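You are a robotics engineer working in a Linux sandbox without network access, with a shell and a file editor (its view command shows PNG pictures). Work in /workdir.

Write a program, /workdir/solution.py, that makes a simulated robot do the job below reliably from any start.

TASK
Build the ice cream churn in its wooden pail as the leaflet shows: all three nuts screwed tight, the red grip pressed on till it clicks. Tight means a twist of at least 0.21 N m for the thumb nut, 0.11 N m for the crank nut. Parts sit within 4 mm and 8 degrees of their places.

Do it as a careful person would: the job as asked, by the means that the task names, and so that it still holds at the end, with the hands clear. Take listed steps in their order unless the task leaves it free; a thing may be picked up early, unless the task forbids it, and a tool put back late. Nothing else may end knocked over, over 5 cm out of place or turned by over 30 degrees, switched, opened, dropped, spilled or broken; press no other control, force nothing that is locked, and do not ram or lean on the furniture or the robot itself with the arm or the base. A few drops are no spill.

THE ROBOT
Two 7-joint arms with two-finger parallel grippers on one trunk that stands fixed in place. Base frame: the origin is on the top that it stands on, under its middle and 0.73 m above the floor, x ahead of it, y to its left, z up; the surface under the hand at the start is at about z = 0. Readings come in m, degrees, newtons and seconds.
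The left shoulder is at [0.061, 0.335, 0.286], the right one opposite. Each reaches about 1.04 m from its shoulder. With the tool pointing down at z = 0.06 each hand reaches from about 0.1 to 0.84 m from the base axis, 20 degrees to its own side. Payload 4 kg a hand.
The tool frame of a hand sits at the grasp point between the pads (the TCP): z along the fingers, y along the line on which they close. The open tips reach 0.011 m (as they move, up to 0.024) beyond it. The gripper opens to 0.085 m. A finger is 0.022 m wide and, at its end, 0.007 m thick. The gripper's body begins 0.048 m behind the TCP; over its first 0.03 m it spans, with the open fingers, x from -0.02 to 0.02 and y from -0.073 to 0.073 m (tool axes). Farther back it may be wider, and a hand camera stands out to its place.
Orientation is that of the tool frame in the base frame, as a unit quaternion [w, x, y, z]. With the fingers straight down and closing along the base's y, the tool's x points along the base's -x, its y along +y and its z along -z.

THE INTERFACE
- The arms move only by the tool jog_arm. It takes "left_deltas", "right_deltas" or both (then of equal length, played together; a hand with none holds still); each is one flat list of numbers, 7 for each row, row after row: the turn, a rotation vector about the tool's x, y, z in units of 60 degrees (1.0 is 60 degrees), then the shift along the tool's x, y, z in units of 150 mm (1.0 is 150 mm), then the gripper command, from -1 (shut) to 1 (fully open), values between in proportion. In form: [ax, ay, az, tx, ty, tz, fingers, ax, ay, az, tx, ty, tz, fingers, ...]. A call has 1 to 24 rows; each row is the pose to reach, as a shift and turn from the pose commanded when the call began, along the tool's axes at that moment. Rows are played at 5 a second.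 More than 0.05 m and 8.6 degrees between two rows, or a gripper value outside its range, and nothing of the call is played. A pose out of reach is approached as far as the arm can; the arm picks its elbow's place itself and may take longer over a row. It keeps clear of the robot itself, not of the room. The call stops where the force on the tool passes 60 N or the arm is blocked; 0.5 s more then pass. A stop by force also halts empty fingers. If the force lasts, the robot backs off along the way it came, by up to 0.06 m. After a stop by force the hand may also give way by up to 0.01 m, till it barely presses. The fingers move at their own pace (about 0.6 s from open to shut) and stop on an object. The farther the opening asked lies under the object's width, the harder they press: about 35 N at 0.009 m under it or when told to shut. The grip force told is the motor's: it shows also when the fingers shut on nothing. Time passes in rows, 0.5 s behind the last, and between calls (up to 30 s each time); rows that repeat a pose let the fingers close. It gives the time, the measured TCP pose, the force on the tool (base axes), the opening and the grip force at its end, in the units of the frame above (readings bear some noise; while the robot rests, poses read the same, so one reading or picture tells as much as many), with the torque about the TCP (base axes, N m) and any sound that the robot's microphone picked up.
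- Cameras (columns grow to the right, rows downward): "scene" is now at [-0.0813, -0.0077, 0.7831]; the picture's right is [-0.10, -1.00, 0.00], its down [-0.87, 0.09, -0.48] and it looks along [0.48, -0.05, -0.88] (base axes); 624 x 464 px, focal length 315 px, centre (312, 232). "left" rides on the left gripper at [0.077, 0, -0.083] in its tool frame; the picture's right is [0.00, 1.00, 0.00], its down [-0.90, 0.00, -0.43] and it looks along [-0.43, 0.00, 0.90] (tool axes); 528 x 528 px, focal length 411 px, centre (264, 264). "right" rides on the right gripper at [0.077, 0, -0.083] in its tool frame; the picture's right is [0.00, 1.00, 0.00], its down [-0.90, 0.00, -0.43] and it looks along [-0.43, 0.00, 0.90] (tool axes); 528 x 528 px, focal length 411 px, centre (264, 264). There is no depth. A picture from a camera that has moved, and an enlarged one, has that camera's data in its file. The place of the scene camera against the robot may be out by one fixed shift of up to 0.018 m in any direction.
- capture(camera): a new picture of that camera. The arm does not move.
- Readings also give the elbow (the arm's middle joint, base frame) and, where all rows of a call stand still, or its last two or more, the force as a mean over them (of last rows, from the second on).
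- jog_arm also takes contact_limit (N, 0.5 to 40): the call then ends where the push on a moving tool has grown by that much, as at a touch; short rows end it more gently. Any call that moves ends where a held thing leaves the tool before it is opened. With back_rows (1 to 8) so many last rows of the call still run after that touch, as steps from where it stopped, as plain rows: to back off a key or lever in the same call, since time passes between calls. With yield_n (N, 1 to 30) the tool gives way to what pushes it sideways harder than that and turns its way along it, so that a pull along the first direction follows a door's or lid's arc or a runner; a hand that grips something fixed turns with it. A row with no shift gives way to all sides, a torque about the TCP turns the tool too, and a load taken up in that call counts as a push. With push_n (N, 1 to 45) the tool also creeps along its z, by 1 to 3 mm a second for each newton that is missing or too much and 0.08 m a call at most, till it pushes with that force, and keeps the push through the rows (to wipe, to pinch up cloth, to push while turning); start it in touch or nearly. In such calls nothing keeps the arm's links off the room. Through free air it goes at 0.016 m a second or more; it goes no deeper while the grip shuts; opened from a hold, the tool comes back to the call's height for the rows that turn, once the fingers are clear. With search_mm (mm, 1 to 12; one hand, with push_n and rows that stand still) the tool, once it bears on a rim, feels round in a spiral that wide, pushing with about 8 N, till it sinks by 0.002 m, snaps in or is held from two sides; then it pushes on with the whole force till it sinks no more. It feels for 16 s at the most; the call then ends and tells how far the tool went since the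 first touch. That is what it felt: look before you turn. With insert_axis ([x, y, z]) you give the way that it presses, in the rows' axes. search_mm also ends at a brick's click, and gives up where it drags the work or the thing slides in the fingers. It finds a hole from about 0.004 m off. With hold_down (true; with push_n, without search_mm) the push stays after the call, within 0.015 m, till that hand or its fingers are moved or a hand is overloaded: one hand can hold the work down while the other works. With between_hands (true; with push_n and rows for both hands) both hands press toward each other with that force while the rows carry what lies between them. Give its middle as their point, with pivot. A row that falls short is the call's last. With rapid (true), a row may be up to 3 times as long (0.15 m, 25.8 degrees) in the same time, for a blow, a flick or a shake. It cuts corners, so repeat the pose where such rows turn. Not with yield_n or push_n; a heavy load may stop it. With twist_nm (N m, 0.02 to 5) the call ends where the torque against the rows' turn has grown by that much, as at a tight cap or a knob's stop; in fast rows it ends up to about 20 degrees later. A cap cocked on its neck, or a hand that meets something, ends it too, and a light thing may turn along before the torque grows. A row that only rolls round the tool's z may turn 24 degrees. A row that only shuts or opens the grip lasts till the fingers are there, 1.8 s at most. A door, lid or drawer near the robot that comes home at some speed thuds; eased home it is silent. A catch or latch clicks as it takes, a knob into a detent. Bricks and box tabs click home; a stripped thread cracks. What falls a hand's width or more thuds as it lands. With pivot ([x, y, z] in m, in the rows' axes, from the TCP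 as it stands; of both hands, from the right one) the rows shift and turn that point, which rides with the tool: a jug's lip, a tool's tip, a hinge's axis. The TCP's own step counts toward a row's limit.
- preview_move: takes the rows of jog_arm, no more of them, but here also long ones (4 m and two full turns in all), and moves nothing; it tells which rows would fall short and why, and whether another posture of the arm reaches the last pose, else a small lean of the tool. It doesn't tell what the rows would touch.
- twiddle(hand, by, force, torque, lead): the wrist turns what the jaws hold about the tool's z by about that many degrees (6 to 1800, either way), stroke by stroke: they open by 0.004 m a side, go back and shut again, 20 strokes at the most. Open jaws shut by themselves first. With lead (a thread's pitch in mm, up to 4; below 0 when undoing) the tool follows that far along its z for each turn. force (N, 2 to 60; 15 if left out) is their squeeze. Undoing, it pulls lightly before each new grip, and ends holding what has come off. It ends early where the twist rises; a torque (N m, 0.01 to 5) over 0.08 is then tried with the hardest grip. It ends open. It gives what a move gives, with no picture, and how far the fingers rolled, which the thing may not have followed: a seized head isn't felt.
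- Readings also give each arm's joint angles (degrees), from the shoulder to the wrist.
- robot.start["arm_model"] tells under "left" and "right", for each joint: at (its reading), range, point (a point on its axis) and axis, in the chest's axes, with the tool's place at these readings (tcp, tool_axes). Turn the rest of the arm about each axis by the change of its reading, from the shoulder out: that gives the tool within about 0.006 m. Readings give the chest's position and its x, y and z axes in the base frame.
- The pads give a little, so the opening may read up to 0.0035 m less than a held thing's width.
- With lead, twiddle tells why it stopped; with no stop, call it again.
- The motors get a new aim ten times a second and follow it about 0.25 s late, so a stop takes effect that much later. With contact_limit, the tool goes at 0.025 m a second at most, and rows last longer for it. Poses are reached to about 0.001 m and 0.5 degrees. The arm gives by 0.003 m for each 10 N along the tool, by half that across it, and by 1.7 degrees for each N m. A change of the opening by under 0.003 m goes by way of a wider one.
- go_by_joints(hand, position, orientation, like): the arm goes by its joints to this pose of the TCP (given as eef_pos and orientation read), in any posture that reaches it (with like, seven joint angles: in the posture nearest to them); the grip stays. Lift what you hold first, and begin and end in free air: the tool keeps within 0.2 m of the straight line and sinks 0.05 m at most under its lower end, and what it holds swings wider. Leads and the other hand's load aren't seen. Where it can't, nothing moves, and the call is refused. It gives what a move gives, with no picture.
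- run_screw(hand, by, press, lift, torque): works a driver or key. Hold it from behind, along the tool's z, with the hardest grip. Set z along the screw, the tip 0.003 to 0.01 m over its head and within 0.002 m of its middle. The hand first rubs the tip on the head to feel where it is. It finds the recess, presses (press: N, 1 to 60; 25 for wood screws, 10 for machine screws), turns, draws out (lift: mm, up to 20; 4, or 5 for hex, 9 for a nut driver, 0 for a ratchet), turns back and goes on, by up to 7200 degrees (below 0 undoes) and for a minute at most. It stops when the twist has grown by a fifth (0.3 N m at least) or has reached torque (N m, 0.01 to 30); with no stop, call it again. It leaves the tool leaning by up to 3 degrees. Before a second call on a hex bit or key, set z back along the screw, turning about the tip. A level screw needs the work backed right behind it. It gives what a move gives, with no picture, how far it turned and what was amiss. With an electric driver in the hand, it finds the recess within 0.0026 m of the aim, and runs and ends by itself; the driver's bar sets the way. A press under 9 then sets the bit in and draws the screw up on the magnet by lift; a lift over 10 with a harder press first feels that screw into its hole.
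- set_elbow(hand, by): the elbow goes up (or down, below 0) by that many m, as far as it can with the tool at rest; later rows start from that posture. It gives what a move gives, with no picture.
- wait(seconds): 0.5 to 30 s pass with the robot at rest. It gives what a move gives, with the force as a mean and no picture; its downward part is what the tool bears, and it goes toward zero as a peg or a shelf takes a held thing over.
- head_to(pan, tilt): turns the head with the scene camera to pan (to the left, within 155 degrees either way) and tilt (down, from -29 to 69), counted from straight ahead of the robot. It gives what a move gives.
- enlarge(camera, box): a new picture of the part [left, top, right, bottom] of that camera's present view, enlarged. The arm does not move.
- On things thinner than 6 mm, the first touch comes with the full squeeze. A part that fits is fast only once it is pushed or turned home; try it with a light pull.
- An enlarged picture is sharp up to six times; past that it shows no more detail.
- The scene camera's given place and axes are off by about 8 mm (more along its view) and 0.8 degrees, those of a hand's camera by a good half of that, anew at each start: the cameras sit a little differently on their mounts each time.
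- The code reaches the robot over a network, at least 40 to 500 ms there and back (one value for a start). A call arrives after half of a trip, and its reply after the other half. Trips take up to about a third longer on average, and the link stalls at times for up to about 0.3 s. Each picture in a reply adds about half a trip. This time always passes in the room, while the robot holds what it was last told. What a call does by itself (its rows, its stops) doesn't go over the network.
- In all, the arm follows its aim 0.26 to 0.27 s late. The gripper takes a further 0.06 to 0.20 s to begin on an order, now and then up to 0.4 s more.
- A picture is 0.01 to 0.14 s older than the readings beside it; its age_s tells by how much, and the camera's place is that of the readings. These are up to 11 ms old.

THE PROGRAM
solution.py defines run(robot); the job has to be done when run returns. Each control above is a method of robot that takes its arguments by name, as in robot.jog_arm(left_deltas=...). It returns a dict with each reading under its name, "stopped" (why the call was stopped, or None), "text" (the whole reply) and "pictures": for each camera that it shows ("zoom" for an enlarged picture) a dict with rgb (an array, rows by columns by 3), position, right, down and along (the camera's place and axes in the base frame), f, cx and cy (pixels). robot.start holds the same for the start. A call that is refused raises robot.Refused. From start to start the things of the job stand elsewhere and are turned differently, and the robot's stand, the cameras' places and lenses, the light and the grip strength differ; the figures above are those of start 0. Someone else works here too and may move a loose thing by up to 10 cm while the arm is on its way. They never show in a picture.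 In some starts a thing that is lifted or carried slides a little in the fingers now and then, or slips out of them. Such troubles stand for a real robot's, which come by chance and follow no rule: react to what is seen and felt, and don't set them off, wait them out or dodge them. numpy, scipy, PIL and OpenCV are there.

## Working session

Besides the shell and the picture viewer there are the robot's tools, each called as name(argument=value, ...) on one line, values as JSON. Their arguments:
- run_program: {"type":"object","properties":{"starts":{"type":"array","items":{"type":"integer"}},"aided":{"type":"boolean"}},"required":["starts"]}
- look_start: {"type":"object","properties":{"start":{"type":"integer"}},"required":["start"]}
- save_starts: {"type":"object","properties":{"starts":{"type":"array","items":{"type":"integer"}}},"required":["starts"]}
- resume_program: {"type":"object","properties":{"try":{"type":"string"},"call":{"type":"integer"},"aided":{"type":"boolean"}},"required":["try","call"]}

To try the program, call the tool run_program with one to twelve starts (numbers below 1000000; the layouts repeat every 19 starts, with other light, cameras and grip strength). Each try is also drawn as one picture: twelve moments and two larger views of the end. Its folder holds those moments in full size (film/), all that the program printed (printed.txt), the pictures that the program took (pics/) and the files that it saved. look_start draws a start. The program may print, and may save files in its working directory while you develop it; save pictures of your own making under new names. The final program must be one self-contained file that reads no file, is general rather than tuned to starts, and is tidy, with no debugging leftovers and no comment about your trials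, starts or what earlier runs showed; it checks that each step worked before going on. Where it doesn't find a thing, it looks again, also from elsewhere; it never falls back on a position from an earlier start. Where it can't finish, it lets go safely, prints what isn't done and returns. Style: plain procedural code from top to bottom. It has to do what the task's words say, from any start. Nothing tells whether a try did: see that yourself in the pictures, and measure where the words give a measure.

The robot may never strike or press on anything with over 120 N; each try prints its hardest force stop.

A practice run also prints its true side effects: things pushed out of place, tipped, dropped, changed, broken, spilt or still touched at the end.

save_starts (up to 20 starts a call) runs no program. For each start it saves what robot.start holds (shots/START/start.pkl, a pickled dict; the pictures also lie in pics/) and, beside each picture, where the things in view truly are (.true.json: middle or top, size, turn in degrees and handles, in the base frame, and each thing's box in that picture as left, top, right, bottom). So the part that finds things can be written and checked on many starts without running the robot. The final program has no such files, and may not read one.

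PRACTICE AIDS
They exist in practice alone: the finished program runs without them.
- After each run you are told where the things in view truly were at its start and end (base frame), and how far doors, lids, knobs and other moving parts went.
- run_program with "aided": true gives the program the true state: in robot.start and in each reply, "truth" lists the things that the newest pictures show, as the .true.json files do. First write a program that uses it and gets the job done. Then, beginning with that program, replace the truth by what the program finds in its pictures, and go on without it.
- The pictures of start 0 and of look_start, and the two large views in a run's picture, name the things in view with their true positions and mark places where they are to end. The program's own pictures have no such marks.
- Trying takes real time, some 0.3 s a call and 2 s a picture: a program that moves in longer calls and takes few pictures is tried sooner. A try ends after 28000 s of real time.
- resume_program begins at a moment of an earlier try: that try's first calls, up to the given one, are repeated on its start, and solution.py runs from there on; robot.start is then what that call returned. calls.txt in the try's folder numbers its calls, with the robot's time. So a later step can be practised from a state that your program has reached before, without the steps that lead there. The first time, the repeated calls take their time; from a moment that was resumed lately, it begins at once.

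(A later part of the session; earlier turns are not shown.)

View /workdir/view/a.png

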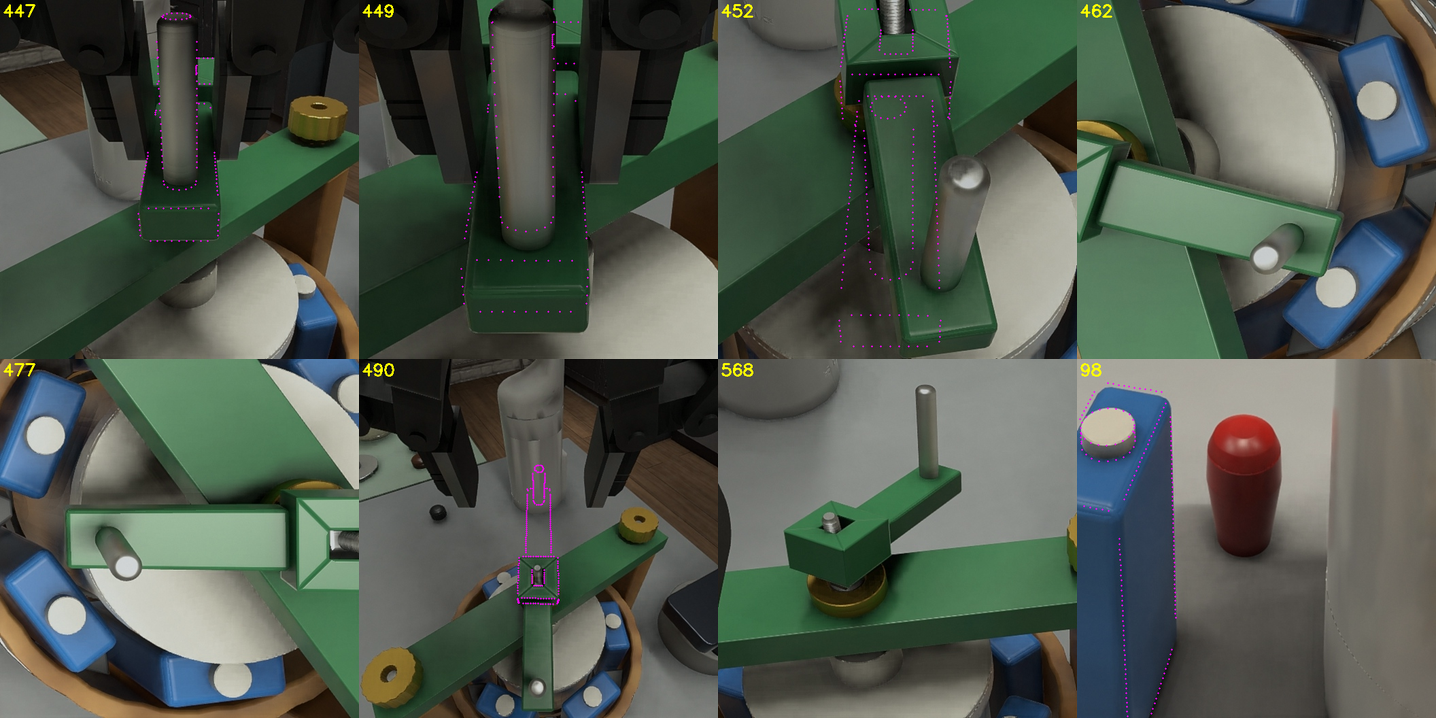

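```bash
cd /workdir; ls; wc -l src/*.py; cat src/j_build.py
```

```text
dev
pics
runs
shots
solution.py
src
src_bak1
src_bak2
src_bak3
src_bak4
src_bak5
src_bak6
start0
states
view
    81 src/a_head.py
    64 src/b_parts.py
    99 src/c_geom.py
   139 src/d_fit.py
   237 src/e_robot.py
   212 src/f_move.py
   362 src/g_search.py
   251 src/h_survey.py
   439 src/i_plan.py
   624 src/j_build.py
    18 src/y_debug.py
    98 src/z_run.py
  2624 total


# ---------------------------------------------------------------- looking again


def outline_of(thing, T=None):
    return apply(thing["T"] if T is None else T, thing["skin"][::5])


def share_in_sight(thing, view):
    """The share of the thing's edges that neither the frame nor another thing keeps from the view."""
    eye = apply(inverse(thing["T"]), view["pose"][:3, 3])
    points = edges_of(thing["solids"], eye, 0.004)[0]
    points = points[~hidden_by(thing["solids"], points, eye)]
    return float(unhidden(view, apply(thing["T"], points), blockers_but(thing)).mean())


def refitted(thing, views, reaches=(0.004, 0.002, 0.001), least=0.6):
    """The thing's pose with its place and yaw corrected from the views, or None if they do not bear it out."""
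    T, support = fit_level(thing, views, thing["T"], reaches)
    say("  refit", thing["kind"], "v", views[0]["n"], ((T - thing["T"])[:2, 3] * 1e3).round(2), round(wrap(yaw_of(T) - yaw_of(thing["T"])), 1), "sup", round(support, 2), "seen", round(share_in_sight(thing, views[0]), 2))  #DBG
    return T if support > least else None


def refit(thing, views, reaches=(0.004, 0.002, 0.001)):
    """Corrects the pose of a thing from the views. Returns whether they bear it out."""
    T = refitted(thing, views, reaches)
    if T is not None:
        set_pose(thing, T)
    return T is not None


def forget(thing):
    """Strikes a thing, and what sits on it, from the known things."""
    for rider in [t for t in world["things"] if t["on"] is thing]:
        forget(rider)
    world["things"] = [t for t in world["things"] if t is not thing]


def give_up_place(thing, why="is not where it was"):
    """Ends the step, and has the thing looked for anew."""
    world["last seen"] = middle_of(thing)
    forget(thing["on"] if thing["on"] and thing["on"]["kind"] == "holder" else thing)
    raise Trouble(f"the {thing['kind']} {why}")


def check_surroundings(hand, part):
    """Makes sure that the part and the loose things near it still stand where they stood."""
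    view = take(hand)
    if part["on"] and part["on"]["kind"] == "holder":
        refit(part["on"], [view], (0.008, 0.004, 0.002, 0.001))
    if not (refit(part, [view]) or refit(part, [view], (0.01, 0.006, 0.003, 0.001))):
        give_up_place(part)
    for thing in standing(part):
        if thing["state"] == "loose" and apart(thing["T"], part["T"]) < 0.15 + thing["size"]:
            if share_in_sight(thing, view) > 0.7 and refitted(thing, [view], least=0.45) is None:
                give_up_place(thing)


def can_be_taken(thing):
    return thing["state"] == "loose" or thing["kind"] == "pack" and not things("can", "placed")


def places_for(kind):
    """The free seats of the kind, if their base is there, and the slats' free slots."""
    seats = free_seats(kind) if things(SEATS[kind].base, "placed") else []
    return seats + (free_slots() if kind == "slat" else [])


def sits_in(kind, T, place, slack=0.0):
    """Whether a part at T sits in that place; slack is how much lower it may be."""
    off = inverse(place) @ T
    turned = kind in SYMMETRY and kind != "dasher" and abs(wrap(yaw_of(off), 180)) > 6
    return norm(off[:2, 3]) < 0.0035 and -0.004 - slack < off[2, 3] < 0.003 and tilt_of(off) < 5 and not turned


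def add_part(kind, T):
    """Takes note of a part that was found, which may have come to sit in its seat."""
    part = new_thing(kind, T if kind in SYMMETRY else T @ pose(yaw=bearing(T[2, :2].round(6))))
    if kind in ("slat", "bridge") and tilt_of(T) > 100:
        part["T"] = T = T @ pose(2 * part["middle"], roll=180)
    for place in places_for(kind):
        if sits_in(kind, T, place):
            part["T"] = pose((*T[:2, 3], place[2, 3]), yaw_of(T))
            if any(apart(place, slot) < 0.001 for slot in free_slots()):
                part["on"] = things("holder")[0]
            else:
                part.update(state="placed", on=base_of(kind))
    say("FOUND", kind, part["state"], show(part["T"]))  #DBG
    world["things"].append(part)


def hand_to_look_at(place):
    """Readies the hand that can best look at a place: the right one, unless the left is much nearer."""
    right, left = (norm(place[:2] - rig["arm"][hand]["shoulder"][:2]) for hand in HANDS)
    hand = "left" if right > max(0.7, left + 0.1) else "right"
    stretch = np.clip(left if hand == "left" else right, 0.3, 0.6)
    poses = [folded_pose(hand, np.clip(outward_at(place, hand), -140, 140) + turn, stretch, 0.33) for turn in (-20, 0, 20)]
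    make_way(hand, [joints_for(hand, T) for T in poses])
    if hand not in rig["calibrated"]:
        calibrate(hand, place)
    return hand


def find_missing(views, centre, radius):
    """Takes a close look wherever the views hint at a missing part, and notes the parts that are borne out."""
    find(["holder"], views, centre, radius)
    find(NEIGHBOURS, views, centre, radius + 0.15)
    for kind in missing_parts():
        while kind in missing_parts():
            score, T = best_pose(kind, views, centre, radius, places_for(kind))
            say("hint", kind, round(score, 2), T is not None and show(T))  #DBG
            if score < 0.4:
                break
            points = outline_of(new_thing(kind, T))
            close = look_closely(hand_to_look_at(points.mean(0)), points)
            score, T = best_pose(kind, close, points.mean(0), 0.04, places_for(kind), [T])
            say("close", kind, "v", close[0]["n"], round(score, 2), T is not None and show(T))  #DBG
            if score < 0.66:
                break
            add_part(kind, T)


def follow_pail(views):
    """Corrects the pail's pose, with all that is in it; searches for it if it has been moved."""
    pail, everything = things("pail")[0], world["things"]
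    if max(share_in_sight(pail, view) for view in views) < 0.15 or refit(pail, views):
        return
    world["things"] = [t for t in everything if t["state"] != "placed"]
    found = upright_ones("pail", views, area_round(views, pail["T"][:3, 3], 0.25), {})
    world["things"] = everything
    if found:
        T = max(found, key=lambda entry: entry[0])[2]
        set_pose(pail, pose(T[:3, 3], yaw_of(pail["T"]) + wrap(yaw_of(T) - yaw_of(pail["T"]), 180)))


def take_stock(centre):
    """Checks the things round a place, and looks for missing parts there and then farther and farther off."""
    for radius, count in ((0.2, 3), (0.35, 4), (0.65, 7), (0.65, 7)):
        hand = hand_to_look_at(centre)
        set_fingers(hand, FULL_GAP)
        views = cover(hand, centre, radius, 0.15 + radius / 3, count)
        follow_pail(views)
        for thing in [t for t in standing() if can_be_taken(t) or t["kind"] == "holder"]:
            clear = [view for view in views if share_in_sight(thing, view) > 0.5]
            if len(clear) > 1 and norm(middle_of(thing) - centre) < radius + 0.1 and not refit(thing, clear):
                forget(thing)
        find_missing(views, centre, radius + 0.05)
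        if not missing_parts():
            return
        if radius > 0.3:
            centre = things("pail")[0]["T"][:3, 3]
    raise Trouble("not found: " + ", ".join(missing_parts()))


def calibrate(hand, centre):
    """Calibrates the second hand's camera against the pictures of the first."""
    centre = (centre + things("pail")[0]["T"][:3, 3]) / 2
    views = cover(hand, centre, 0.36, 0.2, 5, rolls=round_of_rolls(hand, -130, -65, 0, 65, 130))
    learn_grey(views, lattice(centre, 0.3, 0.03))
    calibrate_on_spots(hand, views + world["views"])
    calibrate_on_things(hand, views, 0.0005)
    rig["calibrated"].add(hand)


# ---------------------------------------------------------------- taking a part and putting it down


def lower(hand, way, limit=6):
    """Goes slowly through the poses, stopping at a touch. Returns how far from the last it ends."""
    length = sum(apart(a, b) for a, b in zip(way, way[1:]))
    lead_in = int(np.ceil(apart(tool(hand), way[0]) / 0.02))
    if lead_in > 1:
        jog(hand, way[:1], step=0.02)
    reply = jog(hand, way, step=max(0.002, length / (23 - min(len(way), 4))), contact_limit=limit)
    say("  lower", round(length * 1e3), "ends", ((tool(hand) - way[-1])[:3, 3] * 1e3).round(1), "F", reading(hand, "wrist_force"), bool(reply["stopped"]))  #DBG
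    return apart(tool(hand), way[-1])


def holds(hand):
    """Whether the fingers are kept from closing as far as they are told."""
    return gap_of(hand) > rig["gap"][hand] + 0.0015


def check_hold(hand):
    part = rig["held"][hand]
    if not holds(hand) or abs(gap_of(hand) - part["width"]) > 0.004:
        raise Trouble(f"the {part['kind']} is not properly between the fingers")


def pick_up(plan):
    """Looks at the part from above and again with the fingers round it, takes it and lifts it."""
    hand, part, grasp, at = plan["hand"], plan["part"], plan["grasp"], plan["pick"]

    def before(height):
        return raised(part["T"] @ grasp.approach @ at["lead"], height)

    set_fingers(hand, at["gap"])
    travel(hand, before(at["top"]), at["swivel"])
    check_surroundings(hand, part)
    way = [before(at["top"])] + [before(0)] * int(at["lead"][2, 3] < 0)
    short = lower(hand, way + [part["T"] @ grasp.approach])
    view = take_close(hand, outline_of(part))
    if short > 0.003:
        world["bumps"].append(part["T"] @ grasp.approach)
    if short > 0.003 or share_in_sight(part, view) > 0.1 and not refit(part, [view], (0.002, 0.001)):
        jog(hand, way[::-1])
        give_up_place(part)
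    set_fingers(hand, max(grasp.width - 0.012, 0))
    error = inverse(tool(hand)) @ part["T"] @ grasp.approach
    part.update(state="held", on=None, width=grasp.width, origin=(part["T"], at),
                in_hand=pose(error[:3, 3] * (1, 0, 1)) @ inverse(grasp.hold))
    rig["held"][hand] = part
    say("  closed gap", round(gap_of(hand) * 1e3, 1), "force", reading(hand, "gripper_force"), show(error))  #DBG
    check_hold(hand)
    T = aim_of(hand)
    jog(hand, [raised(T, 0.01), raised(T, 0.02), raised(T, 0.035), raised(T, at["top"])], step=0.025)
    check_hold(hand)


def fit_in_hand(hand, view, jammed=False):
    """Corrects the pose of the held part where the view shows that it has slid or, once jammed, swung between the pads.

    Only edges that run from one pad to the other tell of that, and a slat held flat has too few for the swing.
    """
    part, T = rig["held"][hand], view["tool"]
    frame, P = pose(apply(T, (0, 0, 0.015)), bearing(T[:3, 1]) - 90), T @ part["in_hand"]
    starts = [(sunk, 0, 0) for sunk in (0, 0.005, 0.01)]
    if jammed and (part["kind"] != "slat" or part["width"] > 0.01):
        starts += itertools.product((0, 0.005), (0, -3, 3, -6, 6), (0.08,))

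    def attempt(sunk, swung, doubt):
        free, reaches = (0.0003, 0.0001, 0.005, 0, doubt, 0), (0.005,) * (doubt > 0) + (0.003, 0.0015, 0.001)
        S = raised(frame @ pose(pitch=swung) @ inverse(frame) @ P, -sunk)
        S, support = fit([view], part["solids"], S, free, reaches, (), 0.0005, frame, T[:3, 1])
        return support - 5 * norm(apply(S @ inverse(P), frame[:3, 3]) - frame[:3, 3]) - 0.1 * (doubt > 0), S

    merit, S = max((attempt(*start) for start in starts), key=lambda a: a[0])
    say("  in hand v", view["n"], show(inverse(frame) @ S @ inverse(P) @ frame), round(merit, 2))  #DBG
    if merit > 0.5 and (turn_between(S, P) > 0.5 or not -0.0015 < (S - P)[2, 3] < 0.0025):
        say("  SLID")  #DBG
        part["T"], part["in_hand"] = S, inverse(T) @ S


def has_swung(hand):
    """Looks whether the held part has swung far between the pads under its own weight, and corrects its pose."""
    part, view = rig["held"][hand], take(hand)
    pads = np.mgrid[-0.01:0.011:0.002, -1:1.1:0.25, -0.008:0.023:0.002].reshape(3, -1).T * (1, part["width"] / 2, 1)
    depth = distance_to(part["solids"], apply(inverse(part["in_hand"]), pads))
    frame, fits = view["tool"] @ pose(pads[depth < max(depth.min(), 0) + 0.001].mean(0)), []
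    for swing in sorted(range(-90, 91, 10), key=abs):
        T = frame @ pose(pitch=swing) @ inverse(frame) @ view["tool"] @ part["in_hand"]
        T, support = fit([view], part["solids"], T, (0.002, 0.0001, 0.002, 0, 0.08, 0), (0.006, 0.003, 0.0015), (), 0.002, frame)
        fits.append((support / 2 + agreement(part["kind"], T, [view], ()) / 2, T))
    merit, T = max(fits, key=lambda entry: entry[0])
    say("  swing v", view["n"], round(fits[0][0], 2), round(merit, 2), round(turn_between(T, part["T"])))  #DBG
    if merit < max(fits[0][0] + 0.15, 0.55):
        T = fits[0][1] if fits[0][0] > 0.55 else part["T"]
    if turn_between(T, part["T"]) < 6:
        return False
    say("  SWUNG", round(turn_between(T, part["T"])))  #DBG
    part["T"], part["in_hand"] = T, inverse(view["tool"]) @ T
    return True


def let_go(hand, gap, top):
    """Opens the fingers a little and draws the hand straight up."""
    rig["held"][hand] = None
    set_fingers(hand, gap)
    T = aim_of(hand)
    jog(hand, [raised(T, 0.005), raised(T, 0.015), raised(T, 0.03), raised(T, max(top, 0.035))], step=0.025)


def put_down(hand, goal, at):
    """Carries the held part to a free place, lowers it till it touches, and lets go."""
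    part = rig["held"][hand]

    def target(height):
        return raised(goal, height) @ inverse(part["in_hand"])

    for look in range(3):
        if has_swung(hand):
            goal, at = way_down(hand, part, goal) or (goal, at)
        elif look:
            break
        travel(hand, target(at["top"]), at["swivel"])
    for attempt in range(3):
        fit_in_hand(hand, take_close(hand, outline_of(part, tool(hand) @ part["in_hand"])), attempt > 0)
        short = lower(hand, [target(0.035), target(-0.004)], 4) - 0.004
        if not holds(hand):
            raise Trouble(f"the {part['kind']} has slipped out")
        if short < 0.008 or attempt == 2:
            break
        jog(hand, [target(0.035)])
    forget(part)
    let_go(hand, at["gap"], at["top"])
    add_part(part["kind"], goal)
    part = world["things"][-1]
    if not refit(part, [take_close(hand, outline_of(part))]):
        give_up_place(part)


def way_into_can(T):
    """Poses that dip two of the dasher's four feet into the can and then the other two; at T they are level with its rim."""
    steps = [(5, 1, -1), (0, 1, -1), (0, 1, -1), (0, 1, 1), (0, 1, 1), (-6, 0.5, 1), (-12, 0, 0)]
    return [T @ twist(np.array([0.0011 * side, 0.0011 * side, height / 1e3, -0.06 * lean, 0.06 * lean, 0]))
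            for height, lean, side in steps]


def put_in(plan):
    """Carries the held part over its seat, looks at both, lowers it, lets go, and checks how it sits."""
< truncated lines 342-347 >
...ef goal():
        G = base["T"] @ on_base
        return G if kind in SYMMETRY else shifted(plan["goal"], (G - plan["goal"])[:3, 3])

    def target(height):
        return raised(goal(), height) @ inverse(part["in_hand"])

    travel(hand, target(at["top"]), at["swivel"])
    check_hold(hand)
    view = take(hand)
    fit_in_hand(hand, view)
    if not refit(pail, [view]) and share_in_sight(pail, view) > 0.2:
        raise Trouble("the pail is not where it was")
    height = seat.first + 0.01
    for attempt in range(2 if kind == "dasher" else 4):
        jog(hand, [target(height)], step=0.02)
        check_hold(hand)
        view = take_close(hand, np.vstack([outline_of(part, raised(goal(), h)) for h in (0, height)]))
        fit_in_hand(hand, view, attempt > 0)
        if kind == "thumb nut" or share_in_sight(base, view) > 0.35:
            refit(base, [view], (0.002, 0.001, 0.0005))
        aside = (things(CENTRED_BY.get(kind, seat.base))[0]["T"] - base["T"])[:3, 3] * (1, 1, 0)
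        way = [target(seat.last + 0.004), shifted(target(seat.last + 0.001), aside)] if aside.any() else []
        if kind == "dasher":
            way = [P @ inverse(part["in_hand"]) for P in way_into_can(raised(goal(), seat.first))]
        T = shifted(target(at["stop"]), aside)
        lower(hand, [target(height), *way, raised(T, 0 if at["stop"] else -0.002)])
        check_hold(hand)
        if norm(plan["grasp"].hold[:2, 3]) > 0.03 and kind == "crank":
            fit_in_hand(hand, take_close(hand, outline_of(part, goal())), True)
            T = shifted(target(at["stop"]), aside)
        if (tool(hand) - T)[2, 3] > seat.last / 2 and (attempt >= 2 or kind == "grip"):
            jog(hand, [], rest=2, push_n=6, search_mm=3, insert_axis=(-tool(hand)[2, :3]).tolist())
            rig["aim"][hand] = None
            check_hold(hand)
        say("  short", round((tool(hand) - T)[2, 3] * 1e3, 1))  #DBG
        if (tool(hand) - T)[2, 3] <= seat.last / 2:
            break
    else:
        jog(hand, [target(at["top"])], step=0.02)
        raise Trouble(f"the {kind} does not go in")
    part.update(T=shifted(goal(), aside), state="placed", on=base)
    let_go(hand, at["gap"], at["top"] - at["stop"])
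    if not is_seated(hand, part):
        give_up_place(part)


def is_seated(hand, part):
    """Looks whether the part sits where it is taken to be, and corrects its pose."""
    view = take_close(hand, outline_of(part))
    free = (0.001, 0.001, 0.003, 0.01, 0.01, 0.05 * (part["kind"] in SYMMETRY))
    T, support = fit([view], part["solids"], part["T"], free, (0.004, 0.002, 0.001), blockers_but(part))
    say("  seated v", view["n"], show(inverse(part["T"]) @ T), round(support, 2))  #DBG
    return support > 0.72 and sits_in(part["kind"], T, part["T"]) and refit(part, [view], (0.002, 0.001))


def get_ready(hand, poses, swivels):
    """Takes the other arm away from these poses of the hand, and sees that the hand's camera is calibrated."""
    postures = [joints_for(hand, T, swivel) for T, swivel in zip(poses, swivels)]
    make_way(hand, postures + [np.mean(postures, axis=0)])
    if hand not in rig["calibrated"]:
        calibrate(hand, np.mean(poses, axis=0)[:3, 3] * (1, 1, 0))


def get_ready_for(plan):
    hand, part, grasp = plan["hand"], plan["part"], plan["grasp"]
    say("PLAN", part["kind"], hand, round(plan["cost"], 1), "at", show(part["T"]), "grasp", show(grasp.hold @ POINTING_DOWN), "to", show(plan["goal"]), *[(round(a["gap"] * 1e3), round(a["top"] * 1e3), round(a["stop"] * 1e3), a["swivel"], round(float(a["cost"]), 1)) for a in (plan["pick"], plan["place"])])  #DBG
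    ends = ((part["T"] @ grasp.approach @ plan["pick"]["lead"], plan["pick"]), (plan["goal"] @ grasp.hold, plan["place"]))
    get_ready(hand, *zip(*[(raised(T, h), at["swivel"]) for T, at in ends for h in (at["stop"], at["top"])]))


def place_pail():
    """Leaves the pail where it stands, or slides it a little by its rim if the hand needs more room."""
    pail = things("pail")[0]
    plan = plan_sliding(pail)
    if plan:
        hand, at, G = plan["hand"], plan["pick"], plan["grasp"].hold
        get_ready_for(plan)
        set_fingers(hand, at["gap"])
        travel(hand, raised(pail["T"] @ G, at["top"]), at["swivel"])
        if not refit(pail, [take(hand)]):
            raise Trouble("the pail is not where it was")
        pail["done"] = True
        if lower(hand, [raised(pail["T"] @ G, at["top"]), pail["T"] @ G]) < 0.003:
            set_fingers(hand, 0)
            jog(hand, [plan["goal"] @ G], step=0.004, turn=2, contact_limit=20)
            set_pose(pail, pose((*apply(tool(hand) @ inverse(G), (0, 0, 0))[:2], 0), yaw_of(tool(hand) @ inverse(G))))
        let_go(hand, at["gap"], at["top"])
        follow_pail(look_closely(hand, outline_of(pail)[::4], False))
    pail["done"] = True


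def drag_out(part, plan):
    """Presses the fingertips on a part that cannot be gripped where it lies, and draws it into the open."""
    hand, way, top = plan["hand"], plan["way"], plan["top"]
    T = way[0]
    say("DRAG", part["kind"], hand, show(T @ POINTING_DOWN), show(way[-1] @ POINTING_DOWN), top)  #DBG
    get_ready(hand, [T, raised(T, top), way[-1]], [plan["swivel"]] * 3)
    set_fingers(hand, plan["gap"])
    travel(hand, raised(T, top), plan["swivel"])
    if lower(hand, [raised(T, top), raised(T, 0.015)]) < 0.003 and lower(hand, [raised(T, 0.015), raised(T, -0.005)], 3) < 0.012:
        height = (aim_of(hand) - T)[2, 3]
        jog(hand, [raised(P, height) for P in way[1:]], step=0.004, turn=4, push_n=10 if plan["gap"] else 4,
            insert_axis=(-T[2, :3]).tolist())
        set_pose(part, way[-1] @ inverse(T) @ part["T"])
    rise(hand, top)
    give_up_place(part, "had to be dragged")


def move_aside(part):
    """Stands the part in a free place, or takes a step toward that, or moves what keeps the hand from it."""
    plan = plan_clearing(part)
    drag = None if plan else plan_dragging(part)
    if drag:
        return drag_out(part, drag)
    near = [t for t in standing(part) if can_be_taken(t) and room_of(t["solids"], t["skin"], t["T"], [part], 0.05) < 0.04]
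    plan = plan or next(filter(None, (plan_clearing(near[k], (part,)) for k in rig["dice"].permutation(len(near)))), None)
    if plan is None:
        give_up_place(part, "cannot be reached")
    get_ready_for(plan)
    pick_up(plan)
    put_down(plan["hand"], plan["goal"], plan["place"])


def seat_next(kind):
    """Takes a loose part of this kind to the next free seat, or does what has to come before that."""
    loose = things(kind, "loose")
    fallen = [t for t in loose if tilt_of(t["T"]) > 10 or t["T"][2, 3] > 0.004 and t["on"] is None]
    urgent = None if fallen else shut_in_by(kind)
    if urgent and urgent["kind"] != kind:
        return move_aside(urgent)
    parts = fallen or ([urgent] if urgent else loose)
    plan = plan_seating(kind, [t for t in parts if tilt_of(t["T"]) <= 10])
    if plan is None:
        return move_aside(max(parts, key=lambda t: middle_of(t)[2]))
    aside = plan["cost"] > AWKWARD and plan_setting_down(plan["part"])
    after = aside and plan_seating(kind, [dict(plan["part"], T=aside["goal"])])
    if after and max(aside["cost"], after["cost"]) < plan["cost"] - 5:
        return move_aside(plan["part"])
    plan["base pose"] = base_of(kind)["T"].copy()
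    get_ready_for(plan)
    pick_up(plan)
    put_in(plan)


# ---------------------------------------------------------------- turning things about their axes


def over(thing, tip, width, roll):
    return hand_over(thing["T"][:3, 3] + UP * tip, width, roll)


def come_over(T, gap):
    """Brings the right hand, opened to gap, to 6 cm over T."""
    q = joints_for("right", raised(T, 0.06))
    if q is None:
        raise Trouble("the right arm does not reach over the pail")
    make_way("right", [q])
    set_fingers("right", gap)
    travel("right", raised(T, 0.06))


def come_round(thing, tip, width, roll):
    """Looks at the thing from above and lowers the open right hand round it."""
    come_over(over(thing, tip, width, roll), width + 0.013)
    refit(things("pail")[0], [take("right")])
    view = take_close("right", outline_of(thing))
    if not (refit(thing, [view], (0.002, 0.001)) or refit(thing, [view], (0.006, 0.003, 0.001))):
        raise Trouble(f"the {thing['kind']} is not to be seen in its place")
    T = over(thing, tip, width, roll)
    if lower("right", [raised(T, 0.06), T]) > 0.003:
        rise("right", 0.06)
        raise Trouble(f"the hand met something over the {thing['kind']}")


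def roll_by(angle, gap=None, turn=23, pause=0, **options):
    """Rolls the right hand clockwise about its own axis, giving way sideways. Returns whether a twist stopped it."""
    T, count = aim_of("right"), int(np.ceil(abs(angle) / turn))
    way = [T] * pause + [T @ pose(yaw=angle * k / count) for k in range(1, count + 1)]
    reply = jog("right", way, gap, turn=24, yield_n=2, **options)
    return "torque grew" in (reply["stopped"] or "")


def find_turn(thing, solids, views, reach=0.004):
    """Finds anew how a thing that spins on its axis is turned."""
    others = blockers_but(thing) + [([s for s in thing["solids"] if s not in solids], thing["T"])]
    T = best_turn(thing["kind"], solids, views, thing["T"], others, reach, 0.15)
    period = SYMMETRY[thing["kind"]]
    say("  turn", thing["kind"], "v", views[0]["n"], round(wrap(yaw_of(T) - yaw_of(thing["T"]), period)))  #DBG
    set_pose(thing, thing["T"] @ pose(yaw=wrap(yaw_of(T) - yaw_of(thing["T"]), period)))
    refit(thing, views, (0.002, 0.001))


def look_at_drive():
    """Finds how the flats at the top of the dasher are turned."""
    dasher = things("dasher")[0]
    points = apply(dasher["T"], corners_of(DASHER[1]))
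    views = look_closely(hand_to_look_at(points[0]), points)
    refit(dasher, views, (0.002, 0.001))
    find_turn(dasher, DASHER[1:2], views, 0.0015)


def offer_slot():
    """Turns the dasher till an empty slot is on the side away from the right arm, and centres it in the can."""
    dasher, can = base_of("slat"), base_of("dasher")
    for _ in range(4):
        place = dasher["T"][:3, 3]
        angle = wrap(bearing(free_seats("slat")[0][:3, 3] - place) - outward_at(place))
        if abs(angle) < 25:
            return
        come_round(dasher, 0.135, 0.0137, -angle / 2)
        set_fingers("right", 0)
        jog("right", [raised(aim_of("right"), 0.002)])
        roll_by(angle)
        set_pose(dasher, pose((*can["T"][:2, 3], place[2]), yaw_of(dasher["T"]) - angle))
        take("right")
        T = over(dasher, 0.135, 0.0137, angle / 2)
        lower("right", [raised(T, 0.002), raised(T, -0.001)])
        let_go("right", 0.027, 0.06)
        view = take_close("right", outline_of(dasher))
        if not refit(dasher, [view]):
            find_turn(dasher, DASHER[4:], [view])
    raise Trouble("the dasher does not turn")


# For each nut: its width, the height of its foot when tight, the push on it while it runs down, the twist that tells
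# that it is down, the twist to end with, and the least that will do where it slips between the pads.
# The dasher spins freely unless it is pressed on its pivot.
Nut = collections.namedtuple("Nut", "width height push snug tight least")
NUTS = {"thumb nut": Nut(0.0296, 0.165, 0, 0.1, 0.27, 0.235), "crank nut": Nut(0.028, 0.1875, 11, 0.08, 0.14, 0.14)}
STROKE = 200


def stroke(nut, push, torque, turn):
    """Grips the nut, turns it till the twist has grown by torque, and lets go. Returns the angle at which it stopped."""
    hand, size = "right", NUTS[nut["kind"]]
    here = aim_of(hand)
    level = pose((*here[:2, 3], size.height + 0.008 + reach_of_tips(size.width)), yaw_of(here @ POINTING_DOWN))
    jog(hand, [level @ POINTING_DOWN], 0, rest=3, yield_n=2)
    pushing = dict(push_n=push) if push else {}
    if push:
        jog(hand, [], rest=3, **pushing)
    first = aim_of(hand)
    stopped = roll_by(min(STROKE, 18 * turn), turn=turn, twist_nm=torque, **pushing)
    turned = (yaw_of(first) - yaw_of(tool(hand)) + 20) % 360 - 20
    say("  stroke", push, torque, "p", (first[:3, 3] * 1e3).round(1), (tool(hand)[:3, 3] * 1e3).round(1), "turned", round(turned), stopped, "F", reading(hand, "wrist_force"), "Mz", reading(hand, "moment")[2], "q", reading(hand, "joint angles")[[2, 6]].round())  #DBG
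    if push and not stopped:
        jog(hand, [raised(aim_of(hand), push * 0.0003)])
    set_fingers(hand, size.width + 0.013)
    roll_by(-turned)
    return turned if stopped else None


def screw(nut):
    """Runs the nut down its thread, then tightens it till it bears the full twist without turning on."""
    size = NUTS[nut["kind"]]
    come_round(nut, size.height + 0.008 - nut["T"][2, 3], size.width, -STROKE / 2)
    for _ in range(16):
        if stroke(nut, size.push, size.snug, 23) is not None:
            break
    push, torque, borne = size.push and size.push + 3, size.tight, 0
    for _ in range(9):
        turned = stroke(nut, push, torque, 4)
        borne = 0 if turned is None or turned > 40 else borne + (2 if turned < 12 else 1)
        if borne >= 2:
            break
        if turned is None:
            push, torque = push and push + 2, max(0.95 * torque, size.least)
    let_go("right", size.width + 0.013, 0.06)
    refit(things("pail")[0], [take("right")])
    nut["T"] = raised(nut["T"], size.height - nut["T"][2, 3])
    if not (is_seated("right", nut) and borne >= 2):
        raise Trouble(f"the {nut['kind']} does not tighten")
    nut["done"] = True


def align_crank():
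    """Spins the crank by its nut, the way that tightens, till it lies along the bridge."""
    crank, nut = things("crank")[0], things("crank nut")[0]
    width = NUTS["crank nut"].width
    for _ in range(4):
        come_over(over(nut, 0.02, width, 0), width + 0.013)
        find_turn(crank, crank["solids"], [take("right")])
        angle = yaw_of(crank["T"]) - yaw_of(things("bridge")[0]["T"])
        if abs(wrap(angle, 180)) < 4:
            crank["done"], world["clicked"] = True, False
            return
        come_round(nut, 0.008, width, -(angle % 180) / 2)
        jog("right", [], 0, rest=3, yield_n=2)
        roll_by(angle % 180)
        set_pose(crank, crank["T"] @ pose(yaw=-(angle % 180)))
        let_go("right", width + 0.013, 0.06)
    raise Trouble("the crank does not come to lie along the bridge")


def press_grip():
    """Presses on the grip with the closed fingertips till it clicks."""
    grip = things("grip")[0]
    for push in (10, 20, 30):
        if world["clicked"]:
            return
        come_over(over(grip, 0.046, 0, 0), 0)
        refit(grip, [take_close("right", outline_of(grip))], (0.002, 0.001))
        T = over(grip, 0.046, 0, 0)
        lower("right", [raised(T, 0.06), raised(T, -0.008)], push)
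        rise("right", 0.06)
    if not world["clicked"]:
        raise Trouble("the grip does not click")
```

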